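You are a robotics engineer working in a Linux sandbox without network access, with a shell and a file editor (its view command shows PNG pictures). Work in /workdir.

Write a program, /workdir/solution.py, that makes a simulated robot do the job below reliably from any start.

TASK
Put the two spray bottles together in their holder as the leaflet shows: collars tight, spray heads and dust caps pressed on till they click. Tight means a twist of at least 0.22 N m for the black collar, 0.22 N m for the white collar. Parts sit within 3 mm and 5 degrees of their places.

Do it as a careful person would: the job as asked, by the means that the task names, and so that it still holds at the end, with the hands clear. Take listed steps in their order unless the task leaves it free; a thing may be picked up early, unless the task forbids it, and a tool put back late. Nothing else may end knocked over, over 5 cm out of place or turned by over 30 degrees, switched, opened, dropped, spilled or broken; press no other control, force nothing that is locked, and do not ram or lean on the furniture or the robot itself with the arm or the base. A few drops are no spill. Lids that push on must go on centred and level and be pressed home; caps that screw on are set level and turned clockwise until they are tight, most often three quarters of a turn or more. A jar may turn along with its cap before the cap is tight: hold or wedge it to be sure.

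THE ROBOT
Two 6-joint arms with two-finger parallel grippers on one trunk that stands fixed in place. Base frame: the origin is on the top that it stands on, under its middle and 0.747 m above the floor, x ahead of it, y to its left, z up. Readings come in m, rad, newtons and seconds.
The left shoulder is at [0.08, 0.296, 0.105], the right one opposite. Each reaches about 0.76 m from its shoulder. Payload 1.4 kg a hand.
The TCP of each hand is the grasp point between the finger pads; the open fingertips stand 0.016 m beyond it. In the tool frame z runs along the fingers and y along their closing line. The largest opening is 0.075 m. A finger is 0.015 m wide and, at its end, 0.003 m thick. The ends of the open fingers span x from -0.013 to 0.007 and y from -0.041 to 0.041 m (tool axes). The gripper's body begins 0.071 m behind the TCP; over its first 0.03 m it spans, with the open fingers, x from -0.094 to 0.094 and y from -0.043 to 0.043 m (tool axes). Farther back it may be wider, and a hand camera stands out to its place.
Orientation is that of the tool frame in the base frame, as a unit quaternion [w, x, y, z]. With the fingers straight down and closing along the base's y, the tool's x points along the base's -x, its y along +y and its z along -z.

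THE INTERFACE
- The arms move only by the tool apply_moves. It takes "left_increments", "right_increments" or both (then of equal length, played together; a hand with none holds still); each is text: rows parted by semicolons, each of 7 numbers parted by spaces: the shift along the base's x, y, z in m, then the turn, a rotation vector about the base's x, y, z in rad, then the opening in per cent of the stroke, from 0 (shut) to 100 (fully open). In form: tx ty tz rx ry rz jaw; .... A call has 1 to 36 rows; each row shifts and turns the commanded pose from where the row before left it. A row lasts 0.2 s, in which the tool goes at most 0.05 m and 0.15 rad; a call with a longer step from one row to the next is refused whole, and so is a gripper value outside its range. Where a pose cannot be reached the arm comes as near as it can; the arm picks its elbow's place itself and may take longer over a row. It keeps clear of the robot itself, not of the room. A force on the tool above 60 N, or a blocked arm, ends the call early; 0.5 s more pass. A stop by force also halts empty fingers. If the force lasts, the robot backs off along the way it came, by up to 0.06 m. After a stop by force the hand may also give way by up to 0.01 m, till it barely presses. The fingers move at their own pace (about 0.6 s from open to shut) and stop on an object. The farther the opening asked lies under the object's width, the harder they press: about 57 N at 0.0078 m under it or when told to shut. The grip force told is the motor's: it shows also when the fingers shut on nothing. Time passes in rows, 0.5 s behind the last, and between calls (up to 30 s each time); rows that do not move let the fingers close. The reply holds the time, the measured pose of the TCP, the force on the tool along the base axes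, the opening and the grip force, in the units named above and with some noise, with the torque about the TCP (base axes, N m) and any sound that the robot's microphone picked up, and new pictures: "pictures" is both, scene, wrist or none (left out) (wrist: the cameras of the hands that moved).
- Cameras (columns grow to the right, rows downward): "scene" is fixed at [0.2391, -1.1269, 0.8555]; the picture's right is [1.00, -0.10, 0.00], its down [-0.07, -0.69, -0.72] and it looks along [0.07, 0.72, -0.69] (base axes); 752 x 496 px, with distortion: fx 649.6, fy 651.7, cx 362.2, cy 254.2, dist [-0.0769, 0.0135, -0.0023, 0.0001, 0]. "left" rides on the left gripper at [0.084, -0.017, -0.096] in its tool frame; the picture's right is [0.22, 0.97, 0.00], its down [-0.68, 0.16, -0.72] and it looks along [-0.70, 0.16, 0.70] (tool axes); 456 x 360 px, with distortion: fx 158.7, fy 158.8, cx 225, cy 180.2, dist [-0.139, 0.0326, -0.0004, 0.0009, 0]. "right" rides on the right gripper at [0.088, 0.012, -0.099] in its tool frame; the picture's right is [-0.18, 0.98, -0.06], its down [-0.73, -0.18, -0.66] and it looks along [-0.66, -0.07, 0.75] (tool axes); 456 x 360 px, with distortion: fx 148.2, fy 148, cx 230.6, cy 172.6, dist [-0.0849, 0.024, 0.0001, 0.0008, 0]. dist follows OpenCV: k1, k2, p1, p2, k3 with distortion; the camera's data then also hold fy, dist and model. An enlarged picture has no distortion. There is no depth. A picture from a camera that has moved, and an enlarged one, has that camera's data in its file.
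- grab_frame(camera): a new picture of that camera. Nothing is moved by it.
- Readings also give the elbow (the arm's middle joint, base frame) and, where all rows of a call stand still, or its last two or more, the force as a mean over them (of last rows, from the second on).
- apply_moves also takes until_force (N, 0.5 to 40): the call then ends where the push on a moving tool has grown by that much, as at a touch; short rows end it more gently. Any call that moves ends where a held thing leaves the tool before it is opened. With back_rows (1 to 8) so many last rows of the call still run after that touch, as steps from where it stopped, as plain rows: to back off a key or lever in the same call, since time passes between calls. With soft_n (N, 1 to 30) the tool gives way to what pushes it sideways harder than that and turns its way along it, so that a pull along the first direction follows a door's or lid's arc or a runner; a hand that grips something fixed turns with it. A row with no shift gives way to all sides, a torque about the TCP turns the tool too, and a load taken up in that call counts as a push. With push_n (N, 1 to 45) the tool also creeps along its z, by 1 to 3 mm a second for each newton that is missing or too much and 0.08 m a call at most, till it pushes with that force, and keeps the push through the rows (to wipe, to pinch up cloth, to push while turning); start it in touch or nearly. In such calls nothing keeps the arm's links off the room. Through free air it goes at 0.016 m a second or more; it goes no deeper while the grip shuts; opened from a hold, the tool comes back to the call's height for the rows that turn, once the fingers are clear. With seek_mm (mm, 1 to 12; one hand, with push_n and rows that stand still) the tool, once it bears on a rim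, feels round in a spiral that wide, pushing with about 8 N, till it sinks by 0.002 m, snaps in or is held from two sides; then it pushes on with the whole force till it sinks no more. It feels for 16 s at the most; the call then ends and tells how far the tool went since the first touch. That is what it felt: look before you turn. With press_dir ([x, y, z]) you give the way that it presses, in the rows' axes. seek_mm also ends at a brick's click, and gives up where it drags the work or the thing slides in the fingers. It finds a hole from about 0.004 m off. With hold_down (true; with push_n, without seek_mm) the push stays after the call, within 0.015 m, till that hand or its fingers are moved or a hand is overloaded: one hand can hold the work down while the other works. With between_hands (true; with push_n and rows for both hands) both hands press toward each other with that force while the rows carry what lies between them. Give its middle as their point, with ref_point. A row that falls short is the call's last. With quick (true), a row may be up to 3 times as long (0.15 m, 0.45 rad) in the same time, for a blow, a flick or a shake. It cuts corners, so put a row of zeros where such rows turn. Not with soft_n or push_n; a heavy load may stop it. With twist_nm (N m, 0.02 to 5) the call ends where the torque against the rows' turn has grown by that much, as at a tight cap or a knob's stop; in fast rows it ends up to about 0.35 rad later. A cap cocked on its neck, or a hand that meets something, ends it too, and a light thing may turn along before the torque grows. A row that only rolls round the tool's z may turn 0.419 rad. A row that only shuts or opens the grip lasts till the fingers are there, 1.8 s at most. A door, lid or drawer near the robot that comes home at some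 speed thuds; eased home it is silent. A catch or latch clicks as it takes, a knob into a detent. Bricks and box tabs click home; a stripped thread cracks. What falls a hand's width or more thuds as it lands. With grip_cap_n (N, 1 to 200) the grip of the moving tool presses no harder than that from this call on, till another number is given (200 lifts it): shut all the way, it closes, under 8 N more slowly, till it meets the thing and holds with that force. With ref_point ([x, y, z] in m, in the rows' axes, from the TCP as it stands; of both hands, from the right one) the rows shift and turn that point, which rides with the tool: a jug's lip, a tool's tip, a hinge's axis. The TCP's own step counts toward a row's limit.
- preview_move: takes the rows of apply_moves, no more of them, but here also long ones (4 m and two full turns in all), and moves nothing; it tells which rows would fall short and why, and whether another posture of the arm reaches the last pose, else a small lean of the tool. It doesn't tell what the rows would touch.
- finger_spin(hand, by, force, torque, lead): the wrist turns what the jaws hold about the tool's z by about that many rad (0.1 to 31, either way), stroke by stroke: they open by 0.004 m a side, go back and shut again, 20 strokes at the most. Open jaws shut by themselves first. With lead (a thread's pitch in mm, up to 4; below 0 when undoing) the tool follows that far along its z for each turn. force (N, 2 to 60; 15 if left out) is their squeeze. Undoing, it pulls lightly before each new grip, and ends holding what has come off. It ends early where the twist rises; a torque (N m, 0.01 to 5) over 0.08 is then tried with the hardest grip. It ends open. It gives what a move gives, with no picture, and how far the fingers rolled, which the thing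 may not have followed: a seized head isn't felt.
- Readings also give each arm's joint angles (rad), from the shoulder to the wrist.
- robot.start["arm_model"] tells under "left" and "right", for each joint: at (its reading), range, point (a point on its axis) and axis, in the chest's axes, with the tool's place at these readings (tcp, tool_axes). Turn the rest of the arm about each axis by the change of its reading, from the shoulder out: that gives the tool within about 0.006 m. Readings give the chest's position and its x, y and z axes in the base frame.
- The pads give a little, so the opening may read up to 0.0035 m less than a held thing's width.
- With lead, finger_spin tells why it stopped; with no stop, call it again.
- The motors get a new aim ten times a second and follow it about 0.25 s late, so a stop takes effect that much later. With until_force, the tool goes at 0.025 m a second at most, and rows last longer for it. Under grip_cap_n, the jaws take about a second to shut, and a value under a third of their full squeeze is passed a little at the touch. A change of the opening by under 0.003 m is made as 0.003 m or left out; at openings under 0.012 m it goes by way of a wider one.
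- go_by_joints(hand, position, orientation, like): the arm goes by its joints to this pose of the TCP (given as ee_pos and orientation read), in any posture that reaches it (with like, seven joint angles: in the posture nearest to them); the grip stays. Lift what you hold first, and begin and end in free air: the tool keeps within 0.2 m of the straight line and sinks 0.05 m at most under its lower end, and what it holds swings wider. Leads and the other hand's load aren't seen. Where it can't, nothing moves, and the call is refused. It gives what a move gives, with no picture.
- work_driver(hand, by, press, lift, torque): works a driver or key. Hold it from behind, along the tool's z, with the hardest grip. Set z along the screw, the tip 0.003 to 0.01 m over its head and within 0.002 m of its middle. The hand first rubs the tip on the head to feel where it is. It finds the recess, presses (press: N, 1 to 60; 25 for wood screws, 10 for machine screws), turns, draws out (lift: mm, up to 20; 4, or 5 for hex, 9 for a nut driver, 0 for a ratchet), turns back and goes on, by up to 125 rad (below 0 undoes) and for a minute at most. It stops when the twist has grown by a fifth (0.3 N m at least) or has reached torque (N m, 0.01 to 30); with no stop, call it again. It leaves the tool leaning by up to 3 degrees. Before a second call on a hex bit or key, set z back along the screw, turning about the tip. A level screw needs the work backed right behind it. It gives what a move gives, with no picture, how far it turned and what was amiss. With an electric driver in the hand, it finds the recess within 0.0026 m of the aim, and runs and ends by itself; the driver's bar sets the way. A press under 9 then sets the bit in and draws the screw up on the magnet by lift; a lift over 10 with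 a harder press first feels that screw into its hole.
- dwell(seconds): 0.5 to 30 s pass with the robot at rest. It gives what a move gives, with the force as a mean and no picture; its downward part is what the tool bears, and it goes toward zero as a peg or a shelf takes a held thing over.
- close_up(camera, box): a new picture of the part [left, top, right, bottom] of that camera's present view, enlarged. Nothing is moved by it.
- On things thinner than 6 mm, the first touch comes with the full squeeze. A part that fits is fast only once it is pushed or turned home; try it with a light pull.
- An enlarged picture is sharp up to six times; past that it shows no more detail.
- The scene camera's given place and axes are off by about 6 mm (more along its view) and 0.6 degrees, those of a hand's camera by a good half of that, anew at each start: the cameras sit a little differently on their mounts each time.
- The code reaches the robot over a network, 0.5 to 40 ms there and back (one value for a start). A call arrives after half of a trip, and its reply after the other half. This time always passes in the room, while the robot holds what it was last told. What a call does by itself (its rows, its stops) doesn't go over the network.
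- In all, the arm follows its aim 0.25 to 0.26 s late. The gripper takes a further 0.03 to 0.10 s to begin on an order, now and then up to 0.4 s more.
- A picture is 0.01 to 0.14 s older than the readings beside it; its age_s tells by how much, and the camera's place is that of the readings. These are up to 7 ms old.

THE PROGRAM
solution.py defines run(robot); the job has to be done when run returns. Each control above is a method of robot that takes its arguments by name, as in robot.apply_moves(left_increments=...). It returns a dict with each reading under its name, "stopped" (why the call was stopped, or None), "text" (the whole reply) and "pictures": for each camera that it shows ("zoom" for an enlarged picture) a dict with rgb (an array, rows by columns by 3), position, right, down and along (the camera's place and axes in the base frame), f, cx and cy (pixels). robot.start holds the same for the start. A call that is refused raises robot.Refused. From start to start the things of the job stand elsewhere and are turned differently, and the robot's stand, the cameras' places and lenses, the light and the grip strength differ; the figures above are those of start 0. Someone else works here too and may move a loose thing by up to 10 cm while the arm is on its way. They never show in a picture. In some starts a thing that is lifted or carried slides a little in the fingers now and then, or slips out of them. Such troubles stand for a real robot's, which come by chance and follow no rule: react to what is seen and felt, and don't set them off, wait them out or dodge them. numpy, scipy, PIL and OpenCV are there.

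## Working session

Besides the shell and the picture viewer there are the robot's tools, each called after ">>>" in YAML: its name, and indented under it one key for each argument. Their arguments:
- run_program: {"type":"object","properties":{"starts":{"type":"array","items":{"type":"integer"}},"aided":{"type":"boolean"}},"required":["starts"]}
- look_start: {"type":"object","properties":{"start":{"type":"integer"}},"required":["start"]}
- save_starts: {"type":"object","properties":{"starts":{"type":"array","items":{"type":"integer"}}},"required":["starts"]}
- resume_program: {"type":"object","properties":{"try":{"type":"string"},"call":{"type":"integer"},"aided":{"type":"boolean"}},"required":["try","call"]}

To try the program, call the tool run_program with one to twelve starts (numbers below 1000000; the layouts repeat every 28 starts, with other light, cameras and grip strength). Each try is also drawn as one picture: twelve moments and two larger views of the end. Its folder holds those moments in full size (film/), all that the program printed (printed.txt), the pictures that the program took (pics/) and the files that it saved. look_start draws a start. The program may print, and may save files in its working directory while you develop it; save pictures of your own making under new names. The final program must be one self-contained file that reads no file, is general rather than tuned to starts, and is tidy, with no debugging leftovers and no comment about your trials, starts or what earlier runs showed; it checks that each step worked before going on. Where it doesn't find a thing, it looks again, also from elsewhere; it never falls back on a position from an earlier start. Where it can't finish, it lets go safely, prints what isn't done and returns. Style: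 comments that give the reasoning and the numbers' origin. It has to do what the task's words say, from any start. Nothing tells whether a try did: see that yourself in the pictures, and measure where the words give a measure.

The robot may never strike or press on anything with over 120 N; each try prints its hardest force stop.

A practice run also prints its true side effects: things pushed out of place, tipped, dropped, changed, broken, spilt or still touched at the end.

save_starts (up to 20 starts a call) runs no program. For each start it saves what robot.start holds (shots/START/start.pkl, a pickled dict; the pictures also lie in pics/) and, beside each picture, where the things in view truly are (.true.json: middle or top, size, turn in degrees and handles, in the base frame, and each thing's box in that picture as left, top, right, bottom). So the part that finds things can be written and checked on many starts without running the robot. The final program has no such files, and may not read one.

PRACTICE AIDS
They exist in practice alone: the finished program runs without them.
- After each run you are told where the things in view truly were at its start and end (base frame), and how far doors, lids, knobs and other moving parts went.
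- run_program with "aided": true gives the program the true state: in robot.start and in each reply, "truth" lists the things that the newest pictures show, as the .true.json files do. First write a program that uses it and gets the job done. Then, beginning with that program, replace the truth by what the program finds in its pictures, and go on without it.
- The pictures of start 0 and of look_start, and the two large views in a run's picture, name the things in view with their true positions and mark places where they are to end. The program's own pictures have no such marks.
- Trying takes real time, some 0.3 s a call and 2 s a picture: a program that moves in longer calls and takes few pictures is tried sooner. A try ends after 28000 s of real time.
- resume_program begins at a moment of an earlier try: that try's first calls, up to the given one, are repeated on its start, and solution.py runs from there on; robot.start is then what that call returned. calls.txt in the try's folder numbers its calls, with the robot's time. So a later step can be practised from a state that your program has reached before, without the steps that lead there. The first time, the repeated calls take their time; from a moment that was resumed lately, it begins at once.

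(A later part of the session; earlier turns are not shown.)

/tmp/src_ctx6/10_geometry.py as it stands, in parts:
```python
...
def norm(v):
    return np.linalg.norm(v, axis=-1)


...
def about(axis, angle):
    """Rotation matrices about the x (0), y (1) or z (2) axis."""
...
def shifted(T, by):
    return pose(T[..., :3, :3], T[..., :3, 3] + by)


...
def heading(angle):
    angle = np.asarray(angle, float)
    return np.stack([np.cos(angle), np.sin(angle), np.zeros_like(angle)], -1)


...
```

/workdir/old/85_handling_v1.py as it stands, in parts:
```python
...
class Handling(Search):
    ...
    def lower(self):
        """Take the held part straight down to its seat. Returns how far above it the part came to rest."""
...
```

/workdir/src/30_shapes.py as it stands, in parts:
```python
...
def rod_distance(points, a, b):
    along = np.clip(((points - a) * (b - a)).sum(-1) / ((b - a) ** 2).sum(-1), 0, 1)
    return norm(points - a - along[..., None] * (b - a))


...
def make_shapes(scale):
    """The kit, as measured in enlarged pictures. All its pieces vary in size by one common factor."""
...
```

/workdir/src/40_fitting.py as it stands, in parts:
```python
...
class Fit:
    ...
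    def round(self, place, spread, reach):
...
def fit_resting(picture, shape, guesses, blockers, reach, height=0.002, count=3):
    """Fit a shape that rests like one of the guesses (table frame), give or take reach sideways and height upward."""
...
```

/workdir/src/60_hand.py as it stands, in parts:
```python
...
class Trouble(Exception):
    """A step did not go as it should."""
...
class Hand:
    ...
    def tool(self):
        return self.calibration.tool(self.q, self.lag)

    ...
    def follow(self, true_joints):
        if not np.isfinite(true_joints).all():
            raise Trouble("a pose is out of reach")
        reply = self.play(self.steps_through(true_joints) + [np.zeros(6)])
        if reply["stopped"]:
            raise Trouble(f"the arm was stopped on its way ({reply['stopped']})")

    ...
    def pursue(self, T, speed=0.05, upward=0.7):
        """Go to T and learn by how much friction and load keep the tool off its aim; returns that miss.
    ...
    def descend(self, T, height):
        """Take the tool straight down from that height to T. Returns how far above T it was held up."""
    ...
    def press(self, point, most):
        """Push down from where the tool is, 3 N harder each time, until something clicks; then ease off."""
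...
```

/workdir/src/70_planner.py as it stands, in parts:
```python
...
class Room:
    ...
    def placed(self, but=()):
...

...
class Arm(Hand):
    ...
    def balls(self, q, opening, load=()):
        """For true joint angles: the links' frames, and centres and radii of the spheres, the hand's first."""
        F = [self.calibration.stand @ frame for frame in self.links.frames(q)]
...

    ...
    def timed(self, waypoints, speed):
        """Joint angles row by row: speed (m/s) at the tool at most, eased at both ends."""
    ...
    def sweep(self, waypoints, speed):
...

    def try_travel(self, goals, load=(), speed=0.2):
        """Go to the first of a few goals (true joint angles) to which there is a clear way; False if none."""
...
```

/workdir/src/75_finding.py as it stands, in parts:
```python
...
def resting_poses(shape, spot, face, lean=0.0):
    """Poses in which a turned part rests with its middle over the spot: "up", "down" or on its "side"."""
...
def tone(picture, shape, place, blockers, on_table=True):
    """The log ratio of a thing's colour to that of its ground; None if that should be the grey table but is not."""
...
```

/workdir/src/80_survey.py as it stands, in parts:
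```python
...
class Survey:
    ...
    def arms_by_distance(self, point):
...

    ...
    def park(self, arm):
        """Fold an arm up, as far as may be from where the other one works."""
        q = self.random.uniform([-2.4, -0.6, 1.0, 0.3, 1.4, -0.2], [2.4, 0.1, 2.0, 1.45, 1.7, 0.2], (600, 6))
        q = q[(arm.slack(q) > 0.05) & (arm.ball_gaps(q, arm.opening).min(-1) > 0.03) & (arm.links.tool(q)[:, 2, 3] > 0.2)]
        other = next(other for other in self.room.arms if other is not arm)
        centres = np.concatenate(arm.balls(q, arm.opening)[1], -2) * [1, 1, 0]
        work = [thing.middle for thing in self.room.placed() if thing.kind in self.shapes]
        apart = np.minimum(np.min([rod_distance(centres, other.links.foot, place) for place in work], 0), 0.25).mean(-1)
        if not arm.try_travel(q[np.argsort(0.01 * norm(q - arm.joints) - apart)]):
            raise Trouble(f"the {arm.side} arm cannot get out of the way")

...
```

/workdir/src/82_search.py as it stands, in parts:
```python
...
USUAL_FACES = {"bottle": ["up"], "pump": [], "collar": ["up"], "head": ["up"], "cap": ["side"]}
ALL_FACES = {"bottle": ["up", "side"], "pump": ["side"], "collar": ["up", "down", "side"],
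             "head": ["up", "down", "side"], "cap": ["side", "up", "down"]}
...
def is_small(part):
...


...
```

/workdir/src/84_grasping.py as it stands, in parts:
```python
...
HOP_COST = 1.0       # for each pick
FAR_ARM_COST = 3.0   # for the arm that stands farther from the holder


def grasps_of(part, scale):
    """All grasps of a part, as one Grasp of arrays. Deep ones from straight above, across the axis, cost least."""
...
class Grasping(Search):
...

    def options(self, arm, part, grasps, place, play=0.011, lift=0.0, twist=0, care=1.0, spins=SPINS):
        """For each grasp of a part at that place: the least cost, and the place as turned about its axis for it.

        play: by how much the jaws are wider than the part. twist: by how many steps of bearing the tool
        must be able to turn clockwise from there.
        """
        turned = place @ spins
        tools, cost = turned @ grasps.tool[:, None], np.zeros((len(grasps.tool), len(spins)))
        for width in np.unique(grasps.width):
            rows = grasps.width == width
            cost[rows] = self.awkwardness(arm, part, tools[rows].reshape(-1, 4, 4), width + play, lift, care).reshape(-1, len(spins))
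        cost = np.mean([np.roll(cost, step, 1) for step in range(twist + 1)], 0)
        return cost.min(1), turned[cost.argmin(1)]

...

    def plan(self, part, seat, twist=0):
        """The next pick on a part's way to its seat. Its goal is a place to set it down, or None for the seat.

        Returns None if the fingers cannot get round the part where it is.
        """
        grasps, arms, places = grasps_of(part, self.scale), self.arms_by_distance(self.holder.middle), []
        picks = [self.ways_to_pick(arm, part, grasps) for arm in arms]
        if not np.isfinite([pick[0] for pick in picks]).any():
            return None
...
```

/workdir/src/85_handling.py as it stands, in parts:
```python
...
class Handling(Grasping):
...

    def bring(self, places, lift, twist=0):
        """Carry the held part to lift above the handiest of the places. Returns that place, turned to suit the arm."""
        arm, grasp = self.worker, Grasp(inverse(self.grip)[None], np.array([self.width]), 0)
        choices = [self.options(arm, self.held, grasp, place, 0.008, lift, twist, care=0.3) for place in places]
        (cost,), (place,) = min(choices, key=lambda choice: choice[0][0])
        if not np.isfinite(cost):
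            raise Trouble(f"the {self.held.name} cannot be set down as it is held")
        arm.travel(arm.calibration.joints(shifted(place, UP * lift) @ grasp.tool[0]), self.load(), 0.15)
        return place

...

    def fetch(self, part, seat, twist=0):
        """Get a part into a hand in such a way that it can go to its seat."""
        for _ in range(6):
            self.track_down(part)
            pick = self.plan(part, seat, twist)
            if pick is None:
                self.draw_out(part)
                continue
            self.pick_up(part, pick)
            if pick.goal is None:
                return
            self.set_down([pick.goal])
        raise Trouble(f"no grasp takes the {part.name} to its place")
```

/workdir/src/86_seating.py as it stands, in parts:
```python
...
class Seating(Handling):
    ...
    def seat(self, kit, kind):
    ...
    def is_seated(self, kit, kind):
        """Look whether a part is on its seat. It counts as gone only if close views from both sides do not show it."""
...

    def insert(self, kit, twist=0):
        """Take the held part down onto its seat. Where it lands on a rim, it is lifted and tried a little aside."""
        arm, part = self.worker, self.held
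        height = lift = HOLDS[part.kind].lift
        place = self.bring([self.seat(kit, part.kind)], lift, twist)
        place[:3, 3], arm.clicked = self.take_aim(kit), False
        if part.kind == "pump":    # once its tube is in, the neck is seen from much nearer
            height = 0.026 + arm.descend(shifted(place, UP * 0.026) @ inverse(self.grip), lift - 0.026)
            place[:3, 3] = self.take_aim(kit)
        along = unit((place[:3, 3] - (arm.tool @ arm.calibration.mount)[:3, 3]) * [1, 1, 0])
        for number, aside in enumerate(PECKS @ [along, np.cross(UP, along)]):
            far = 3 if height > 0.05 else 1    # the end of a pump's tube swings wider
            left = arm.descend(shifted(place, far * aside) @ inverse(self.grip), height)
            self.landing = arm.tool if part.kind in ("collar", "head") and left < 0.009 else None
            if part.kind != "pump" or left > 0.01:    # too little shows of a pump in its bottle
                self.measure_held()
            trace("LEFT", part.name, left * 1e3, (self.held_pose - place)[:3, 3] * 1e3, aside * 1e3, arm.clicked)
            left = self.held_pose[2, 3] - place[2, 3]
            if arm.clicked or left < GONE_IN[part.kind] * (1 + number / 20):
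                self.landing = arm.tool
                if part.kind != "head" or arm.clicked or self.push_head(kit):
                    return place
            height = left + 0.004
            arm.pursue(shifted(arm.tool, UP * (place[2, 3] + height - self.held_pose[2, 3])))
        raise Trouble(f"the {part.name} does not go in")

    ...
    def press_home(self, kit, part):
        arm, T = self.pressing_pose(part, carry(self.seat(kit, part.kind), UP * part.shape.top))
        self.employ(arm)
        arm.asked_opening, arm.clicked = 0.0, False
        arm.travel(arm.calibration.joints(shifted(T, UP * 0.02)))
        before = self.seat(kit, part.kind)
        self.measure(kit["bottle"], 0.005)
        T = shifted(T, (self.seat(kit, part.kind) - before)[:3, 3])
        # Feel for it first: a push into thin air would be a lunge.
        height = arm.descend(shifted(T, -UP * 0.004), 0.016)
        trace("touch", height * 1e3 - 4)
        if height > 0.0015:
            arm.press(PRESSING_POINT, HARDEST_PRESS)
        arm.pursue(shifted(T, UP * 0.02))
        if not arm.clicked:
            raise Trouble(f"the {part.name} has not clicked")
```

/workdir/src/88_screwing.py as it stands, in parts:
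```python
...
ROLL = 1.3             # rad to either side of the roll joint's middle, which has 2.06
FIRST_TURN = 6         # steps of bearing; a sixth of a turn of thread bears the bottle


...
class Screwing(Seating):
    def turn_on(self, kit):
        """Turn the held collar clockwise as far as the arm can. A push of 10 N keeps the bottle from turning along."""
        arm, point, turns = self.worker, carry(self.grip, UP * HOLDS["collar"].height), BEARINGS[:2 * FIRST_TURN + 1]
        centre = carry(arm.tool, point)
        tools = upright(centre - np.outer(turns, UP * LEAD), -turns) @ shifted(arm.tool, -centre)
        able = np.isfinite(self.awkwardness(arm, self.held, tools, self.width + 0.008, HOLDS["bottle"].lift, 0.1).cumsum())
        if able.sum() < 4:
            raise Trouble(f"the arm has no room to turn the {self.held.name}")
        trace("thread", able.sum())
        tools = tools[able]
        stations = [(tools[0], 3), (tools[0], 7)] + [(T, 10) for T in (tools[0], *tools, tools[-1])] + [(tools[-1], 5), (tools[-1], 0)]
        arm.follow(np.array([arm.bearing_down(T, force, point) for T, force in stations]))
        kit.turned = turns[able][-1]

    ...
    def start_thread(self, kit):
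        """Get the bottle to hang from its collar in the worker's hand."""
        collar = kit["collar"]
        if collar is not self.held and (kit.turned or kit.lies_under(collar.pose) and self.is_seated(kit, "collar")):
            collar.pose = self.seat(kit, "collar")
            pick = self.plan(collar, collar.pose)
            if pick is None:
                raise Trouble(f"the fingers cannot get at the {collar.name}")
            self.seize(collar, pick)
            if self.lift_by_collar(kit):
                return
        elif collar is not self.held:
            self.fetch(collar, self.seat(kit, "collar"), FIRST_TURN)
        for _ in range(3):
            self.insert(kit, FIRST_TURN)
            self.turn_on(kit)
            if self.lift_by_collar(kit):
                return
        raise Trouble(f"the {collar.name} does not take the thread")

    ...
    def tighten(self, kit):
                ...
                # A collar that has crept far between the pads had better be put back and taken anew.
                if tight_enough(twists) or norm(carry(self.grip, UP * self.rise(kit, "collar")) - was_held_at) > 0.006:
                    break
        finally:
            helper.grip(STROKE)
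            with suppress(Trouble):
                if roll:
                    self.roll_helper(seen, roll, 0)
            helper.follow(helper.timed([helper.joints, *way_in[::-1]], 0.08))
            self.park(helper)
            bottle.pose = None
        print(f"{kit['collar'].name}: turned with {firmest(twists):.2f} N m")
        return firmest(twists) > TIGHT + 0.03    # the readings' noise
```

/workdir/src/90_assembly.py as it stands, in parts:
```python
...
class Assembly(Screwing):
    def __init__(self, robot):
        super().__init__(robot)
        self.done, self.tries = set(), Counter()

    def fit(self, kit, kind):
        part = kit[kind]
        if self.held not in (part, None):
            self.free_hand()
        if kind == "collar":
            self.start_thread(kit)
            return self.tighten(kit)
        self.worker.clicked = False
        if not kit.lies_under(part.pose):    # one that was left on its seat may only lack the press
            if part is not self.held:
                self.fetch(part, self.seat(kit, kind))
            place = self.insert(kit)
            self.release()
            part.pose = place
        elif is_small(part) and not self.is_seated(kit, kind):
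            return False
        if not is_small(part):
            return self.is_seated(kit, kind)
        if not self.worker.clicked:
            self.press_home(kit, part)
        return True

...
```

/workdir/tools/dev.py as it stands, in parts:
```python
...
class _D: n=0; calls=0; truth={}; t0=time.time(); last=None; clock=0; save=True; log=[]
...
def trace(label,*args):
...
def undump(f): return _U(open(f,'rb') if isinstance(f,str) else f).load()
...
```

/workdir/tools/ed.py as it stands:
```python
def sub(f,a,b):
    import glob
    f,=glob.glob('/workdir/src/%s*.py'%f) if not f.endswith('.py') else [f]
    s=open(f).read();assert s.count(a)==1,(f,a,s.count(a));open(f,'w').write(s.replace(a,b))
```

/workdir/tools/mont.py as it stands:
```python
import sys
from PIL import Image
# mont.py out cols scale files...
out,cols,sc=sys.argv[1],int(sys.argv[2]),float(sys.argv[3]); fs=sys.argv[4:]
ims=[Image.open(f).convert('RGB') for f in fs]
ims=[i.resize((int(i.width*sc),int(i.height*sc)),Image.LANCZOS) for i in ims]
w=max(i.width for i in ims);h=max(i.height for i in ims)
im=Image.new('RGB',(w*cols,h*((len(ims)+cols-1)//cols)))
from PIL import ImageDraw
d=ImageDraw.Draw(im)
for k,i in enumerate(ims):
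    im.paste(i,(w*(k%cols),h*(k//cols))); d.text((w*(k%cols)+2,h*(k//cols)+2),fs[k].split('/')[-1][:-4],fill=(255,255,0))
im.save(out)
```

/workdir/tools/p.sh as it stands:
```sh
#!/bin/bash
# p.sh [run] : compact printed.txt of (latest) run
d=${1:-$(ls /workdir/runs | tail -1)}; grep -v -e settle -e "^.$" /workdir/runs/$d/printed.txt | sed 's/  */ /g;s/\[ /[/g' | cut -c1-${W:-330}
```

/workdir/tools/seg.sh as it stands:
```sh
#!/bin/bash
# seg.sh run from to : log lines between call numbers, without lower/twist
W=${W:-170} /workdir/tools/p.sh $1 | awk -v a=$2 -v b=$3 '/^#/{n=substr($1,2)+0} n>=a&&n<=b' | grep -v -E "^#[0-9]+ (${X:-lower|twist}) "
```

```bash
cd /workdir && cat src/75_finding.py | sed -n 1,135p
```

```text
# ---------------------------------------------------------------------------------------------
# Finding things in a picture.
# ---------------------------------------------------------------------------------------------

CELL = 0.0025    # m to a cell of a top view; a hand camera resolves about this from 0.4 m
GREY = 0.34      # the table's colour channels differ by less than this in their logarithms, whatever the cast


def like_table(picture, colours):
    """Which log colours may be the table's. Pale floor boards are nearly as grey, but warmer by 0.25."""
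    return (np.ptp(colours, axis=-1) < GREY) & (colours @ [1, 0, -1] < picture.table_warmth + 0.14)


def around(centre, reach):
    return centre + box_corners(*[(-reach, reach)] * 3)


def surround(shape, place, border):
    """Points round a shape at that place, for framing a close-up."""
    return carry(place, shape.corners + border * unit(shape.corners - shape.middle))


def open_view(picture, blockers=()):
    """Per pixel, 1 where neither the robot nor one of the blockers hides the table's plane."""
    pixels = np.dstack(np.meshgrid(*[np.arange(1, n, 3) for n in picture.size])).astype(float)
    rays = picture.rays(pixels).reshape(-1, 3)
    points = rays * (picture.eye[2, 3] / np.maximum(-rays @ picture.eye[2, :3], 0.1))[:, None]
    seen = picture.sees(points, blockers).reshape(pixels.shape[:2]).astype(np.float32)
    return cv2.resize(seen, tuple(int(n) for n in picture.size))


def looked_up(picture, image, points):
    """The image's values at points in the table frame. Its last channel tells which of them count."""
    local = carry(inverse(picture.eye), points.reshape(-1, 3))
    pixels = picture.project(local)
    values = sample(image, pixels)
    counts = picture.holds(pixels) & (local[:, 2] > 0.4 * norm(local)) & (values[:, -1] > 0.99)
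    return values[:, :-1].reshape(points.shape[:-1] + (-1,)), counts.reshape(points.shape[:-1])


def top_view(picture, height, blockers, centre, reach):
    """The picture laid on the level plane at that height: its points, their log colours, and which are seen."""
    span = np.arange(-reach, reach, CELL)
    points = np.dstack([*np.meshgrid(centre[0] + span, centre[1] + span), np.full((len(span),) * 2, height)])
    return (points, *looked_up(picture, np.dstack([np.log(picture.smooth + 8), open_view(picture, blockers)]), points))


def peaks(response, apart, least):
    """Cells at which the response is the highest within so many metres, the highest first."""
    cells = np.argwhere((response == ndimage.maximum_filter(response, 2 * round(apart / CELL) + 1)) & (response > least))
    return [tuple(cell) for cell in sorted(cells, key=lambda cell: -response[tuple(cell)])]


def wooden_spots(picture, height, blockers, centre, reach):
    """Places that are orange while the table round them is not."""
    points, colours, seen = top_view(picture, height, blockers, centre, reach)
    orange = np.minimum(colours[..., 0] - colours[..., 2], 3 * (colours[..., 1] - colours[..., 2]))
    orange = np.where(seen, np.minimum(orange, 0.7), 0.1).astype(np.float32)
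    around = [np.roll(orange, np.round(0.115 / CELL * heading(k * math.pi / 6)[:2]).astype(int), (0, 1)) for k in range(12)]
    response = cv2.GaussianBlur(orange - np.percentile(around, 70, axis=0), (0, 0), 0.025 / CELL)
    return [points[cell] for cell in peaks(response, 0.04, 0.1)[:4]]


def blobs(picture, blockers, centre, reach):
    """Places that stand out from the grey table round them, with their sizes (m)."""
    points, colours, seen = top_view(picture, 0.01, blockers, centre, reach)
    seen &= norm(points - picture.eye[:3, 3]) < 2 * picture.eye[2, 3]    # flatter than 30 degrees shows too little
    if seen.sum() < 500:
        return []
    near = cv2.blur(np.dstack([colours * seen[..., None], seen]).astype(np.float32), (41, 41))
    filled = np.where(seen[..., None], colours, near[..., :3] / np.maximum(near[..., 3:], 1e-3))
    table = cv2.medianBlur(np.clip((filled - 2) * 70, 0, 255).astype(np.uint8), 45).astype(np.float32) / 70 + 2
    grey = like_table(picture, table)
    # Shadows darken the table a little, so being lighter than it counts for more than being darker.
    unlike = np.maximum(1.5 * (filled - table), table - filled).max(2)
    unlike = cv2.GaussianBlur(unlike / (1 + unlike) * seen * grey, (0, 0), 1.2)
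    found = []
    for cell in peaks(unlike, 0.012, 0.12):
        window = tuple(slice(max(n - 50, 0), n + 51) for n in cell)
        patches = ndimage.label(unlike[window] > 0.65 * unlike[cell])[0]
        patch = patches == patches[tuple(np.minimum(cell, 50))]
        spots = points[window][patch]
        size = np.ptp(spots, axis=0).max()
        border = ndimage.binary_dilation(patch, iterations=5)
        if unlike[window][patch].max() <= unlike[cell] and 0.007 < size < 0.2 and grey[window][border].mean() > 0.7:
            found.append((spots.mean(0), size))
    return found


def resting_poses(shape, spot, face, lean=0.0):
    """Poses in which a turned part rests with its middle over the spot: "up", "down" or on its "side"."""
    if face == "side":
        turns = about(2, np.arange(16) * math.pi / 8) @ about(1, math.pi / 2 - shape.lean - lean)
    else:
        turns = about(1, [0 if face == "up" else math.pi])
    r, z = shape.profile.T
    height = (r * abs(turns[0, 2, 0]) - (z - shape.middle[2]) * turns[0, 2, 2]).max()
    return pose(turns, [spot[0], spot[1], height]) @ upright(-shape.middle)


def tone(picture, shape, place, blockers, on_table=True):
    """The log ratio of a thing's colour to that of its ground; None if that should be the grey table but is not."""
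    T = inverse(picture.eye) @ place
    pixels = picture.project(surround(shape, T, 0.012))
    grid = np.dstack(np.meshgrid(*np.linspace(pixels.min(0), pixels.max(0), 70).T)).reshape(-1, 2)
    rays, away = picture.rays(grid), norm(carry(T, shape.corners))
    within = [hidden(rays * 2 * away.max(), np.zeros(3), [moved_hull(h, T, grow * MM) for h in shape.hulls]) for grow in (-1, 3, 9)]
    seen, colours = picture.sees(rays * away.min(), blockers), np.log(sample(picture.smooth, grid) + 4)
    inner, outer = colours[within[0] & seen], colours[within[2] & ~within[1] & seen]
    ground = outer[like_table(picture, outer)] if on_table else outer
    if min(len(inner), len(ground)) < 10 or len(ground) < 0.4 * len(outer):
        return None
    return np.percentile(inner, 25, axis=0) - np.median(ground, 0)    # its darker side, as glare makes even black look light


def kit_number(kind, ratio):
    """0 for the tone of the amber bottle or its dark parts, 1 for the blue bottle or its light ones, else None."""
    if ratio is None:
        return None
    light, warm = ratio.mean(), ratio[0] - ratio[2]
    if kind == "bottle":
        return None if light > 0 or abs(warm) < 0.22 else int(warm < 0)
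    # Black is under a quarter as bright as the table and the grey cap under half. White in shade is half as bright.
    dark_below, light_above = (-0.5, -0.15) if kind == "cap" else (-1.05, -0.9)
    return None if abs(warm) > 0.35 or dark_below < light < light_above else int(light > dark_below)


def blue_end(pictures):
    """Which end of the holder (-1 or 1 along its x) has the blue label; 0 if the pictures do not show it.

    pictures: pairs of a picture and the pose in it of the holder at its usual size.
    """
    blueness = {}
    for end in (-1, 1):
        for side in (-1, 1):
```

```bash
cd /workdir && cat > /tmp/a.py <<'E'
exec(open('/workdir/tools/lib.py').read())
import os
os.makedirs('/tmp/o',exist_ok=True); 
fs=sorted(glob.glob('/workdir/runs/035_start141/blob*.pkl')); os.chdir('/tmp/o'); os.system('rm -f /tmp/o/*'); _D.save=True
n=0
for f in fs:
    if int(f[-8:-4])<360: continue
    picture,spot,size,blockers,scale,tr=undump(f)
    if norm(spot[:2]-[0.242,0.022])<0.03:
        shape=make_shapes(scale)['collar']; n+=1
        if n>9: continue
        reach = 0.012 + 0.3 * size + 0.2 * (shape.top - shape.bottom)
        fit = fit_resting(picture, shape, resting_poses(shape, spot, 'side'), blockers, reach, 0.003, 2)
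        trace('c'+f[-8:-4],fit,spot*1e3,size,fit and fit.x*1e3,fit and tone(picture,shape,fit.pose,blockers))
print(n,len(fs),tr['black collar'])
E
python /tmp/a.py; python tools/mont.py /tmp/m.png 3 0.8 /tmp/o/*.jpg
```

```text
#0 c0369 [f1 s0.19 sh1.00 su0.5] [245.509  20.486  10.   ] 0.027 [   0.103    2.241   -0.953 -105.914] [-1.606 -1.605 -1.625]
#0 c0392 [f2 s0.22 sh1.00 su0.3] [245.703  20.43   10.   ] 0.027 [-0.233  3.048 -0.645 60.878] [-2.197 -2.294 -2.363]
#0 c0409 [f3 s0.27 sh1.00 su0.1] [245.519  19.626  10.   ] 0.027 [ 0.148  2.517 -0.197 25.191] [-1.368 -1.399 -1.401]
#0 c0430 [f4 s0.29 sh1.00 su0.1] [244.627  22.364  10.   ] 0.030 [ 0.573  3.163 -0.021  6.486] [-0.969 -1.014 -1.052]
#0 c0454 [f5 s0.26 sh1.00 su0.2] [243.379  19.65   10.   ] 0.030 [-1.024  1.84  -0.632 23.933] [-1.386 -1.457 -1.474]
#0 c0487 [f6 s0.26 sh1.00 su0.6] [244.438  18.147  10.   ] 0.025 [  -2.58    -7.527    0.635 -140.286] [-2.477 -2.55  -2.556]
#0 c0508 [f7 s0.26 sh1.00 su0.2] [242.441  19.524  10.   ] 0.032 [  1.675   2.925  -0.32  -46.036] [-1.656 -1.715 -1.727]
#0 c0549 [f8 s0.24 sh1.00 su0.2] [245.271  18.73   10.   ] 0.025 [ -1.286   1.32    0.108 -68.422] [-2.277 -2.388 -2.459]
#0 c0604 [f9 s0.20 sh0.68 su0.3] [233.884  23.352  10.   ] 0.022 [ 6.075 -4.245 -0.316 24.644] [-1.42  -1.466 -1.491]
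33 1242 {'name': 'black collar', 'centre': [0.249, 0.032, 0.012], 'size': [0.029, 0.029, 0.021], 'yaw': 109.0, 'tilt': 121, 'foot_top_z': [-0.009, 0.032], 'call': 1798}
```

View /tmp/m.png

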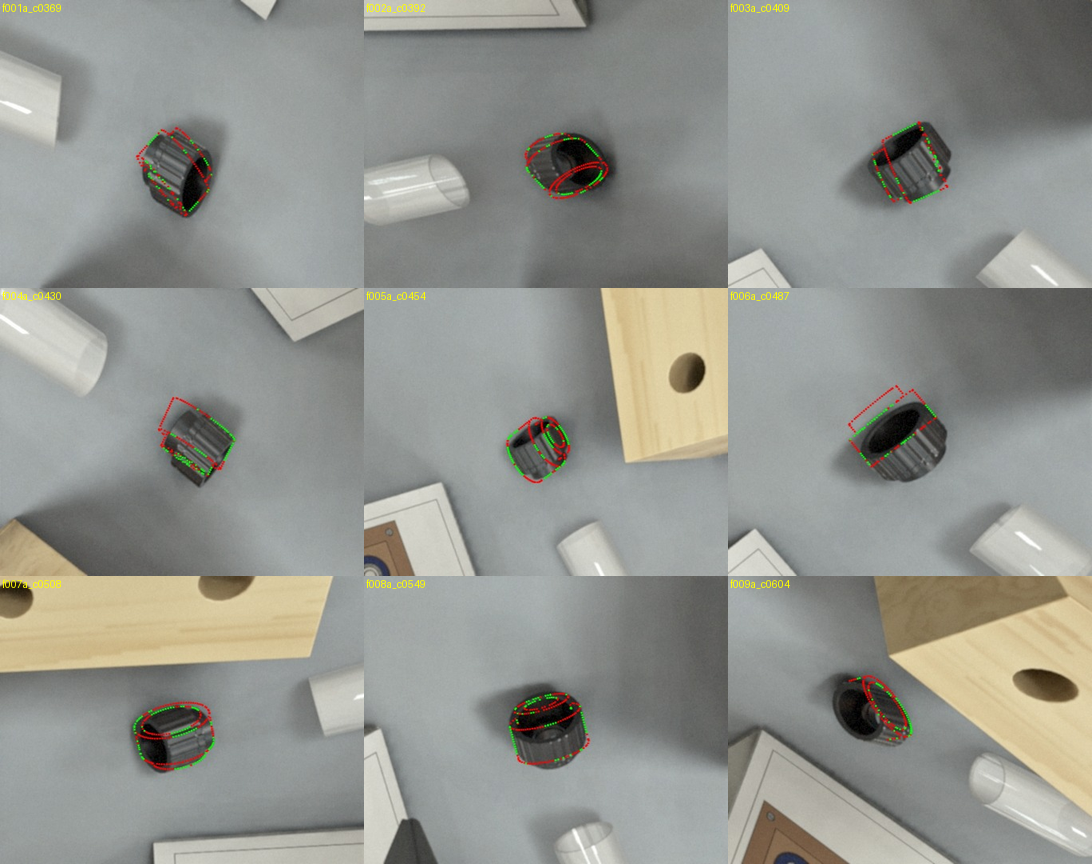

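```bash
cd /workdir && python - <<'E'
exec(open('/workdir/tools/ed.py').read())
sub('75','''    """Poses in which a turned part rests with its middle over the spot: "up", "down" or on its "side"."""
    if face == "side":
        turns = about(2, np.arange(16) * math.pi / 8) @ about(1, math.pi / 2 - shape.lean - lean)
    else:
        turns = about(1, [0 if face == "up" else math.pi])
''','''    """Poses in which a turned part rests on that face, with its middle over the spot."""
    # A collar is top-heavy: on its side it may tip on until the edge of its step meets the table.
    tilt = {"up": 0, "down": math.pi, "side": math.pi / 2 - shape.lean - lean, "step": 121 * DEG}[face]
    turns = about(2, np.arange(1 if face in ("up", "down") else 16) * math.pi / 8) @ about(1, tilt)
''')
sub('82','"collar": ["up", "down", "side"]','"collar": ["up", "down", "side", "step"]')
sub('84','''        play: by how much the jaws are wider than the part. twist: by how many steps of bearing the tool
        must be able to turn clockwise from there.
''','''        play: by how much the jaws are wider than the part. twist: whether the tool is to turn clockwise from there.
''')
sub('84','''        cost = np.mean([np.roll(cost, step, 1) for step in range(twist + 1)], 0)
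''','''        if twist:
            ahead = [np.roll(cost, step, 1) for step in range(len(TURN_COSTS))]
            cost = np.min([np.mean(ahead[:steps + 1], 0) + extra for steps, extra in enumerate(TURN_COSTS)], 0)
''')
sub('84','lift=0.0, twist=0, care','lift=0.0, twist=False, care')
sub('84','''FAR_ARM_COST = 3.0   # for the arm that stands farther from the holder
''','''FAR_ARM_COST = 3.0   # for the arm that stands farther from the holder
TURN_COSTS = (8, 5, 2, 0.7, 0.4, 0.2, 0)    # by the steps of bearing through which a collar can be screwed on at first
''')
sub('84','def plan(self, part, seat, twist=0):','def plan(self, part, seat, twist=False):')
sub('85','def bring(self, places, lift, twist=0):','def bring(self, places, lift, twist=False):')
sub('85','def fetch(self, part, seat, twist=0):','def fetch(self, part, seat):')
sub('85','pick = self.plan(part, seat, twist)','pick = self.plan(part, seat, part.kind == "collar")')
sub('86','def insert(self, kit, twist=0):','def insert(self, kit):')
sub('86','lift, twist)','lift, part.kind == "collar")')
sub('88','''FIRST_TURN = 6         # steps of bearing; a sixth of a turn of thread bears the bottle
''','')
sub('88','BEARINGS[:2 * FIRST_TURN + 1]','BEARINGS[:13]')
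sub('88','able.sum() < 4','able.sum() < 2')
sub('88','self.seat(kit, "collar"), FIRST_TURN)','self.seat(kit, "collar"))')
sub('88','self.insert(kit, FIRST_TURN)','self.insert(kit)')
sub('88','helper.follow(helper.timed([helper.joints, *way_in[::-1]], 0.08))','helper.sweep([helper.joints, *way_in[::-1]], 0.08)')
E
grep -h "thread" runs/035*/printed.txt | tr '\n' ' '; echo; X=lower tools/seg.sh 035_start140 625 717 | cut -c1-150 | awk '!/twist/ || NR%6==0'; tools/seg.sh 035_start164 680 706 | cut -c1-150
```

```text
#429 thread 13 #616 thread 13 #391 thread 13 #581 thread 13 #334 thread 13 #490 thread 13 #375 thread 13 #522 thread 12 #566 thread 13 #406 thread 13 #594 thread 13 
#626 presented [f113 s0.72 sh1.00 su0.9] [1.85 -1.83 4.1 -21.83 1.88 16.71]
#629 presented [f114 s0.77 sh1.00 su0.6] [0.77 1.06 0.2 -3.39 0.67 7.81]
#633 presented [f115 s0.65 sh1.00 su0.4] [-1.68 -0.94 -1.2 -10.85 0.15 6.13]
#640 twist -0.520 0.041 0.018 [1.1 -0.6 -0.8] 26.600
#646 twist 1.040 -0.009 0.022 [1.2 -2. -1.5] 26.600
#649 held blue bottle [f116 s0.48 sh0.93 su0.7] [1.67 0.14 -2.65 4.98 -23.36 -0.07] w 26.600
#651 presented [f117 s0.60 sh1.00 su1.2] [0.43 -1.44 1.1 -4.73 -0.46 -2.55]
#661 twist -0.520 0.022 -0.009 [0.7 -0.6 0.1] 26.600
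#667 twist 1.040 0.024 0.020 [0.5 -1.5 0.6] 26.400
#670 held blue bottle [f118 s0.49 sh0.92 su1.1] [-0.06 0.05 -0.09 -10.26 -7.93 0.36] w 26.400
#672 presented [f119 s0.65 sh1.00 su0.8] [3.44 -1.62 -1.14 -6.76 -2.5 -18.71]
#682 twist -0.520 0.043 0.042 [1. 0.3 -1. ] 26.200
#688 twist 1.040 0.028 0.021 [1.5 -1.6 -0.9] 26.200
white collar: a pose is out of reach
#692 TROUBLE TRUE [0.348, -0.079, 0.164] z[0.143, 0.185] yaw -173 tilt 82
#694 held blue bottle [f120 s0.46 sh0.92 su1.4] [-0.16 0. -0.22 -4.51 -51.11 0.05] w 26.200
CHECKPOINT bottle1_694 694 real 1130
#696 held blue bottle [f121 s0.47 sh0.91 su0.5] [-0.98 -0.24 1.86 -1.18 5.33 -0.47] w 26.200
#712 held blue bottle [f122 s0.45 sh0.74 su0.5] [-0.15 0.03 0.23 -1.23 1.08 -0.02] w 26.200
#712 LEFT blue bottle 0.331 [-0.75 0.35 0.11] [0. 0. 0.] False
blue bottle: a pose is out of reach
#714 TROUBLE TRUE [0.357, -0.364, 0.046] z[0.001, 0.091] yaw -82 tilt 0
#716 see amber bottle [f123 s0.37 sh0.87 su0.1] [-0.93 0.36 0.2 0.97] [292.36 -322.88 8.21]
CHECKPOINT bottle1_716 716 real 1179
#717 see blue bottle [f124 s0.48 sh0.83 su0.2] [-1.34 0.11 -0.38 0.39] [341.31 -366.22 7.63]
CHECKPOINT collar1_717 717 real 1180
#717 plan white collar right goal 1 tilt 5 w 0.028 costs [0.21 0.23 0.04 0. ] play 0.012
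#682 held amber bottle [f116 s0.52 sh0.87 su0.4] [-0.15 0.04 0.18 0.97 3.59 -0.06] w 27.300
#700 held amber bottle [f117 s0.50 sh0.69 su0.5] [-0.15 0.02 0.17 1.87 -6.89 -0.09] w 27.300
#700 LEFT amber bottle 0.370 [0.74 0.69 0.21] [0. 0. 0.] False
amber bottle: a pose is out of reach
#702 TROUBLE TRUE [0.141, -0.178, 0.046] z[-0.001, 0.092] yaw 61 tilt 0
#704 see blue bottle [f118 s0.48 sh0.59 su0.5] [0.91 0.28 1.03 -0.81] [128.37 -242.55 9.2 ]
#705 see white pump [f119 s0.67 sh0.71 su0.1] [-0.05 0.65 -0.14 -0.89] [128.33 -241.9 101.31]
CHECKPOINT bottle0_705 705 real 1064
#706 see amber bottle [f120 s0.49 sh0.83 su0.1] [0.9 0.74 -0.28 0.74] [137.15 -175.87 7.9 ]
CHECKPOINT collar1_706 706 real 1064
```

```bash
cd /workdir && python - <<'E'
exec(open('/workdir/tools/ed.py').read())
sub('86','''        T = shifted(T, (self.seat(kit, part.kind) - before)[:3, 3])
        # Feel for it first: a push into thin air would be a lunge.
        height = arm.descend(shifted(T, -UP * 0.004), 0.016)
        trace("touch", height * 1e3 - 4)
        if height > 0.0015:
            arm.press(PRESSING_POINT, HARDEST_PRESS)
        arm.pursue(shifted(T, UP * 0.02))
''','''        # A part that has withstood two presses is probably cocked, so further ones go round its top.
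        aside = 0.4 * part.shape.radius * (self.presses[part] > 1) * heading(2.1 * self.presses[part])
        self.presses[part] += 1
        T = shifted(T, (self.seat(kit, part.kind) - before)[:3, 3] + aside)
        # Feel for it first: a push into thin air would be a lunge. What it covers stands 6 mm lower.
        height = arm.descend(shifted(T, -UP * 0.004), 0.016)
        trace("touch", height * 1e3 - 4)
        if height > 0.0015:
            arm.press(PRESSING_POINT, HARDEST_PRESS)
        arm.pursue(shifted(T, UP * 0.02))
        if height <= 0.0015 and not self.is_seated(kit, part.kind):
            raise Trouble(f"the {part.name} has not stayed on")
''')
sub('90','''        elif is_small(part) and not self.is_seated(kit, kind):
            return False
''','')
sub('90','self.done, self.tries = set(), Counter()','self.done, self.tries, self.presses = set(), Counter(), Counter()')
sub('80','''        work = [thing.middle for thing in self.room.placed() if thing.kind in self.shapes]
        apart = np.minimum(np.min([rod_distance(centres, other.links.foot, place) for place in work], 0), 0.25).mean(-1)
''','''        work = [thing.middle for thing in self.room.placed() if thing.kind in self.shapes]
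        gaps = np.minimum([rod_distance(centres, other.links.foot, place) for place in [self.holder.middle] + work], 0.25)
        apart = (gaps[0] + gaps.min(0)).mean(-1)    # every way leads to the holder, so that counts double
''')
E
cat tools/mock.py; cat > /tmp/a.py <<'E'
exec(open('/workdir/tools/lib.py').read())
for run,ck,k in(('035_start141','collar0_284',0),('035_start164','collar1_750',1),('035_start164','collar1_706',1),('035_start164','pump1_354',1)):
  for rep in range(2):
    job=undump('runs/%s/ck_%s.pkl'%(run,ck)); kit=job.kits[k]; part=kit['collar']; job.random=np.random.default_rng(rep)
    near,far=job.arms_by_distance(job.holder.middle)
    def tt(arm):
        def f(goals,*a):
            arm.q=goals[0]; return True
        return f
    near.try_travel=tt(near); job.park(near); job.worker,job.helper=far,near
    g=grasps_of(part,job.scale); tilt=np.round(np.arctan2(g.tool[:,0,2],-g.tool[:,2,2])/DEG).astype(int)
    print(run,k,near.q.round(2))
    for arm in (far,near):
        c=job.options(arm,part,g,job.seat(kit,'collar'),lift=HOLDS['collar'].lift,twist=True)[0]
        print('  seat',arm.side,{int(t):round(float(c[tilt==t].min()),1) for t in np.unique(tilt[np.isfinite(c)])})
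E
python /tmp/a.py; tools/seg.sh 035_start164 354 437 | cut -c1-170
```

```text
# kinematic mock robot (no physics, pictures = flat grey); for planning tests only
class Mock:
    Refused=ValueError
    def __init__(s,n):
        s.start=start_of(n);s.L={k:Links(s.start['arm_model'][k]) for k in('left','right')}
        s.T={k:L.tool(L.from_readings(s.start['arm_model'][k]['at'])) for k,L in s.L.items()};s.w={k:.075 for k in s.L};s.t=0;s.calls=0
        s.M={k:inverse(s.T[k])@Picture(s.start['pictures'][k]).told for k in s.L}
    def reply(s):
        r={'stopped':None,'text':''}
        for k,L in s.L.items():
            q=(L.joints(s.T[k])-L.zero)*L.sign;assert np.isfinite(q).all()
            r.update({k+'_ee_pos':s.T[k][:3,3],k+'_orientation':Rotation.from_matrix(s.T[k][:3,:3]).as_quat()[[3,0,1,2]],k+'_joint angles':np.insert(q,2,0),k+'_width':s.w[k],k+'_wrist_force':[0,0,0],k+'_torque':[0,0,0],k+'_gripper_force':0})
        return r
    def apply_moves(s,**o):
        for k in s.L:
            for row in o.get(k+'_increments','').split(';') if k+'_increments' in o else ():
                v=np.array(row.split(),float);assert norm(v[:3])<=.05 and norm(v[3:6])<=.15;s.T[k]=nudged(s.T[k],v);s.w[k]=v[6]*.00075;s.t+=.2
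        s.t+=.5;s.calls+=1;return s.reply()
    def grab_frame(s,camera):
        d=dict(s.start['pictures'][camera])
        if camera!='scene':
            C=s.T[camera]@s.M[camera];d.update(position=C[:3,3],right=C[:3,0],down=C[:3,1],along=C[:3,2])
        return {'pictures':{camera:d}}
    def close_up(s,camera,box): return {'pictures':{'zoom':s.grab_frame(camera)['pictures'][camera]}}
035_start141 0 [ 1.73  0.04  1.48  0.76  1.41 -0.01]
  seat right {-65: 9.3, -60: 9.1, -55: 9.1, 40: 0.7, 45: 0.2, 50: 0.2, 55: 0.2, 60: 0.6, 65: 0.9, 70: 2.2, 75: 2.2, 80: 5.2}
  seat left {5: 1.0, 10: 0.7, 15: 0.8, 20: 1.1, 25: 1.1, 30: 2.4, 35: 5.6, 40: 8.8}
035_start141 0 [1.73 0.09 1.39 1.01 1.43 0.2 ]
  seat right {-65: 9.3, -60: 9.1, -55: 9.1, 40: 0.7, 45: 0.2, 50: 0.2, 55: 0.2, 60: 0.6, 65: 0.9, 70: 2.2, 75: 2.2, 80: 5.2}
  seat left {5: 1.0, 10: 0.7, 15: 0.8, 20: 1.1, 25: 1.1, 30: 2.4, 35: 5.6, 40: 8.8}
035_start164 1 [-2.38 -0.24  1.37  1.32  1.5   0.07]
  seat left {-60: 9.3, -55: 9.3, 45: 8.7, 50: 2.6, 55: 0.8, 60: 1.0, 65: 0.9, 70: 2.2, 75: 2.3, 80: 5.2}
  seat right {10: 8.6, 15: 5.6, 20: 8.6}
035_start164 1 [ 0.35 -0.01  1.68  0.45  1.46  0.16]
  seat left {45: 8.7, 50: 1.3, 55: 0.8, 60: 0.7, 65: 0.9, 70: 2.2, 75: 2.3, 80: 5.2}
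  seat right {10: 8.6, 15: 5.6, 20: 8.6}
035_start164 1 [0.38 0.02 1.69 0.41 1.55 0.18]
  seat left {50: 5.5, 55: 1.2, 60: 0.6, 65: 0.9, 70: 2.2, 75: 2.3, 80: 5.2}
  seat right {10: 8.6, 15: 5.6, 20: 8.5}
035_start164 1 [ 0.35 -0.01  1.68  0.45  1.46  0.16]
  seat left {45: 8.8, 50: 5.4, 55: 0.8, 60: 0.6, 65: 0.9, 70: 2.2, 75: 2.3, 80: 5.2}
  seat right {10: 8.6, 15: 5.6, 20: 8.5}
035_start164 1 [0.38 0.02 1.69 0.41 1.55 0.18]
  seat left {-40: 9.3, 50: 5.5, 55: 1.2, 60: 0.6, 65: 0.9, 70: 2.2, 75: 2.2, 80: 5.2}
  seat right {10: 8.6, 15: 5.6, 20: 8.6}
035_start164 1 [ 0.35 -0.01  1.68  0.45  1.46  0.16]
  seat left {45: 8.8, 50: 2.6, 55: 0.8, 60: 0.6, 65: 0.9, 70: 2.2, 75: 2.2, 80: 5.2}
  seat right {10: 8.6, 15: 5.6, 20: 8.6}
#354 see black pump [f59 s0.64 sh0.55 su0.1] [-0.59 0.58 -0.25 0.6 ] [136. -175.9 99.32]
CHECKPOINT pump1_354 354 real 464
#356 see white pump [f60 s0.70 sh0.57 su0.1] [-0.52 -0.48 0.25 -1.02] [245.85 -304.83 91.1 ]
#356 lead 0.000
#356 plan white pump left goal 1 tilt 80 w 0.012 costs [0.23 0.28 0.85 0. ] play 0.012
#363 fingers [f61 s0.48 sh0.73 su1.5] [0.03 -0.05 0.16 -2.04 14.41 0.15]
#365 holder [f62 s0.46 sh0.49 su1.3]
#367 holder [f63 s0.55 sh0.43 su0.8]
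#369 holder [f64 s0.51 sh0.56 su0.3]
#371 holder [f65 s0.61 sh0.57 su0.6]
#377 fingers [f66 s0.50 sh0.73 su1.4] [0.05 -0.06 0.11 -6.05 12. 3.23]
#379 holder [f67 s0.63 sh0.57 su0.2]
#381 holder [f68 s0.60 sh0.62 su0.4]
#383 holder [f69 s0.63 sh0.59 su0.4]
#389 fingers [f70 s0.47 sh0.73 su1.5] [0.04 0.09 0.22 -4.44 14.81 0.49]
#391 holder [f71 s0.55 sh0.61 su0.2]
#393 holder [f72 s0.61 sh0.58 su0.5]
#395 holder [f73 s0.51 sh0.68 su0.3]
#395 margin 0.012
#397 see white pump [f74 s0.36 sh0.27 su1.0] [5.61 -5.31 0.93 -0.18] [251.46 -310.14 92.03]
#401 see white pump [f75 s0.55 sh0.17 su0.8] [-3.44 1.03 -0.77 -0.41] [248.02 -309.11 91.26]
#405 held white pump [f76 s0.54 sh0.07 su0.7] [2.18 0.45 -0.56 -0.04 -32.67 -1.19] w 11.200
MOVED pump rack 406 407 [-7. 10.]
#408 held white pump [f77 s0.45 sh0.91 su0.6] [1.64 -0.2 -2.28 -0.73 28.1 3.89] w 11.200
#409 see blue bottle [f78 s0.53 sh0.32 su0.5] [0.96 -0.5 -0.54 0.42] [128.5 -242.86 8.08]
#432 held white pump [f79 s0.38 sh0.26 su1.5] [0.02 0.86 -0.03 -0.92 38.3 6.97] w 11.200
#433 see blue bottle [f80 s0.30 sh0.07 su0.1] [-0.57 -1.81 -0.01 -0. ] [127.93 -244.67 8.07]
white pump: the blue bottle is not seen where it should be
#433 TROUBLE TRUE [0.133, -0.244, 0.088] z[0.035, 0.142] yaw -36 tilt 0
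#436 held white pump [f81 s0.41 sh0.89 su1.4] [0.05 -0.86 0.07 1.11 -30.92 -8.05] w 11.200
CHECKPOINT pump1_436 436 real 592
```

```bash
cd /workdir && python - <<'E'
exec(open('/workdir/tools/ed.py').read())
sub('80','[2.4, 0.1, 2.0, 1.45, 1.7, 0.2], (600, 6))','[2.4, 0.5, 2.0, 1.45, 1.7, 0.2], (1500, 6))')
sub('80','''        centres = np.concatenate(arm.balls(q, arm.opening)[1], -2) * [1, 1, 0]
''','''        centres = np.stack([link.mean(-2) for link in arm.balls(q, arm.opening)[1]], -2) * [1, 1, 0]
''')
sub('80','''        gaps = np.minimum([rod_distance(centres, other.links.foot, place) for place in [self.holder.middle] + work], 0.25)
        apart = (gaps[0] + gaps.min(0)).mean(-1)    # every way leads to the holder, so that counts double
        if not arm.try_travel(q[np.argsort(0.01 * norm(q - arm.joints) - apart)]):
''','''        near = np.exp([-rod_distance(centres, other.links.foot, place) / 0.1 for place in [self.holder.middle] + work])
        in_the_way = (2 * near[0] + near.max(0)).mean(-1)    # every way leads to the holder, so that counts most
        if not arm.try_travel(q[np.argsort(0.02 * norm(q - arm.joints) + in_the_way)]):
''')
E
time python /tmp/a.py
```

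```text
035_start141 0 [1.83 0.44 1.08 0.68 1.48 0.09]
  seat right {-65: 9.3, -60: 9.1, -55: 9.1, 40: 0.7, 45: 0.2, 50: 0.2, 55: 0.2, 60: 0.6, 65: 0.9, 70: 2.2, 75: 2.2, 80: 5.2}
  seat left {5: 1.0, 10: 0.7, 15: 0.8, 20: 1.1, 25: 1.1, 30: 2.4, 35: 5.6, 40: 8.8}
035_start141 0 [1.91 0.46 1.07 0.59 1.65 0.13]
  seat right {-65: 9.3, -60: 9.1, -55: 9.1, 40: 0.7, 45: 0.2, 50: 0.2, 55: 0.2, 60: 0.6, 65: 0.9, 70: 2.2, 75: 2.2, 80: 5.2}
  seat left {5: 1.0, 10: 0.7, 15: 0.8, 20: 1.1, 25: 1.1, 30: 2.4, 35: 5.6, 40: 8.8}
035_start164 1 [ 2.39 -0.13  1.35  1.34  1.48  0.06]
  seat left {-60: 9.3, -55: 9.3, -35: 8.9, 45: 2.4, 50: 0.6, 55: 0.3, 60: 0.6, 65: 0.9, 70: 2.2, 75: 2.3, 80: 5.2}
  seat right {10: 8.6, 15: 5.6, 20: 8.6}
035_start164 1 [-1.94 -0.19  1.6   1.44  1.55 -0.2 ]
  seat left {-60: 9.3, -55: 9.3, -35: 9.0, 45: 5.5, 50: 1.2, 55: 0.6, 60: 0.6, 65: 0.9, 70: 2.2, 75: 2.3, 80: 5.2}
  seat right {10: 8.6, 15: 5.6, 20: 8.6}
035_start164 1 [ 2.39 -0.32  1.79  0.75  1.42 -0.09]
  seat left {-65: 9.4, -60: 9.3, -35: 8.9, 40: 8.5, 45: 1.0, 50: 0.5, 55: 0.2, 60: 0.2, 65: 0.9, 70: 2.2, 75: 2.3, 80: 5.2}
  seat right {10: 8.6, 15: 5.6, 20: 8.5}
035_start164 1 [ 2.39 -0.25  1.82  0.74  1.52  0.15]
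  seat left {-65: 9.4, -60: 9.3, -35: 8.9, 40: 8.6, 45: 2.4, 50: 0.7, 55: 0.3, 60: 0.2, 65: 0.9, 70: 2.2, 75: 2.3, 80: 5.2}
  seat right {10: 8.6, 15: 5.6, 20: 8.5}
035_start164 1 [0.46 0.44 1.12 0.35 1.51 0.06]
  seat left {75: 5.2, 80: 5.2}
  seat right {10: 8.6, 15: 5.6, 20: 8.6}
035_start164 1 [-0.2   0.27  1.    1.37  1.43  0.11]
  seat left {-65: 9.2, -60: 9.2, -55: 9.2, -45: 9.3, 45: 8.4, 50: 2.2, 55: 0.3, 60: 0.2, 65: 0.9, 70: 2.2, 75: 2.2, 80: 5.2}
  seat right {10: 8.6, 15: 5.6, 20: 8.6}
real	0m3.598s
user	0m3.584s
sys	0m0.200s
```

```bash
cd /workdir && python - <<'E'
exec(open('/workdir/tools/ed.py').read())
sub('80','''        centres = np.stack([link.mean(-2) for link in arm.balls(q, arm.opening)[1]], -2) * [1, 1, 0]
        work = [thing.middle for thing in self.room.placed() if thing.kind in self.shapes]
        near = np.exp([-rod_distance(centres, other.links.foot, place) / 0.1 for place in [self.holder.middle] + work])
        in_the_way = (2 * near[0] + near.max(0)).mean(-1)    # every way leads to the holder, so that counts most
        if not arm.try_travel(q[np.argsort(0.02 * norm(q - arm.joints) + in_the_way)]):
''','''        work = [self.holder.middle] + [thing.middle for thing in self.room.placed() if thing.kind in self.shapes]
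        near = np.exp([[-rod_distance(link * [1, 1, 0], other.links.foot, place).min(-1) / 0.07
                        for link in arm.balls(q, arm.opening)[1]] for place in work])
        in_the_way = (3 * near[0] + near.max(0)).sum(0)    # every way leads to the holder, so that counts most
        if not arm.try_travel(q[np.argsort(0.03 * norm(q - arm.joints) + in_the_way)][::4]):
''')
E
time python /tmp/a.py | tail -18
```

```text
035_start164 1 [ 2.39 -0.13  1.35  1.34  1.48  0.06]
  seat left {-60: 9.3, -55: 9.3, -35: 8.9, 45: 2.4, 50: 0.6, 55: 0.3, 60: 0.6, 65: 0.9, 70: 2.2, 75: 2.3, 80: 5.2}
  seat right {10: 8.6, 15: 5.6, 20: 8.6}
035_start164 1 [ 2.39 -0.25  1.82  0.74  1.52  0.15]
  seat left {-60: 9.3, -55: 9.3, -35: 8.9, 40: 8.5, 45: 1.1, 50: 0.6, 55: 0.3, 60: 0.6, 65: 0.9, 70: 2.2, 75: 2.3, 80: 5.2}
  seat right {10: 8.6, 15: 5.6, 20: 8.6}
035_start164 1 [-1.55 -0.17  1.06  1.13  1.43 -0.04]
  seat left {-65: 9.4, -60: 9.3, -35: 8.9, 45: 5.5, 50: 1.0, 55: 0.6, 60: 0.3, 65: 0.9, 70: 2.2, 75: 2.3, 80: 5.2}
  seat right {10: 8.6, 15: 5.6, 20: 8.5}
035_start164 1 [ 2.39 -0.25  1.82  0.74  1.52  0.15]
  seat left {-65: 9.4, -60: 9.3, -35: 8.9, 40: 8.6, 45: 2.4, 50: 0.7, 55: 0.3, 60: 0.2, 65: 0.9, 70: 2.2, 75: 2.3, 80: 5.2}
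  seat right {10: 8.6, 15: 5.6, 20: 8.5}
035_start164 1 [-0.16  0.07  1.3   0.88  1.41  0.02]
  seat left {-65: 9.2, -60: 9.2, -55: 9.2, -45: 9.2, -40: 9.2, 45: 5.5, 50: 0.8, 55: 0.6, 60: 0.3, 65: 0.9, 70: 2.2, 75: 2.2, 80: 5.2}
  seat right {10: 8.6, 15: 5.6, 20: 8.6}
035_start164 1 [ 2.39 -0.25  1.82  0.74  1.52  0.15]
  seat left {-65: 9.2, -60: 9.2, -55: 9.2, -45: 9.2, -40: 9.1, -35: 9.0, 40: 8.6, 45: 2.4, 50: 0.6, 55: 0.3, 60: 0.2, 65: 0.9, 70: 2.2, 75: 2.2, 80: 5.2}
  seat right {10: 8.6, 15: 5.6, 20: 8.6}
real	0m4.737s
user	0m4.741s
sys	0m0.192s
```

```bash
cd /workdir
cat exp/full.py tools/build.py; python tools/build.py exp/full.py && python -c "import ast;ast.parse(open('solution.py').read())" && python -m pyflakes solution.py | head
```

```text
run=guarded(run)
import sys,glob,base64,zlib,re
# build.py [extra.py] [run label]
s=''.join(open(f).read() for f in sorted(glob.glob('/workdir/src/[0-9]*.py')))+open('/workdir/tools/dev.py').read()
if len(sys.argv)>3:
    run,label=sys.argv[2:4]
    call=int(re.search(r'CHECKPOINT %s (\d+)'%label,open(f'/workdir/runs/{run}/printed.txt').read()).group(1))
    s+='_CK=%r\n_CALL=%d\n'%(base64.b64encode(zlib.compress(open(f'/workdir/runs/{run}/ck_{label}.pkl','rb').read())),call);print('call',call)
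else: s+='_CK=None\n'
s+=open(sys.argv[1]).read()
open('/workdir/solution.py','w').write(s);compile(s,'solution.py','exec')
python3.13: No module named pyflakes
```

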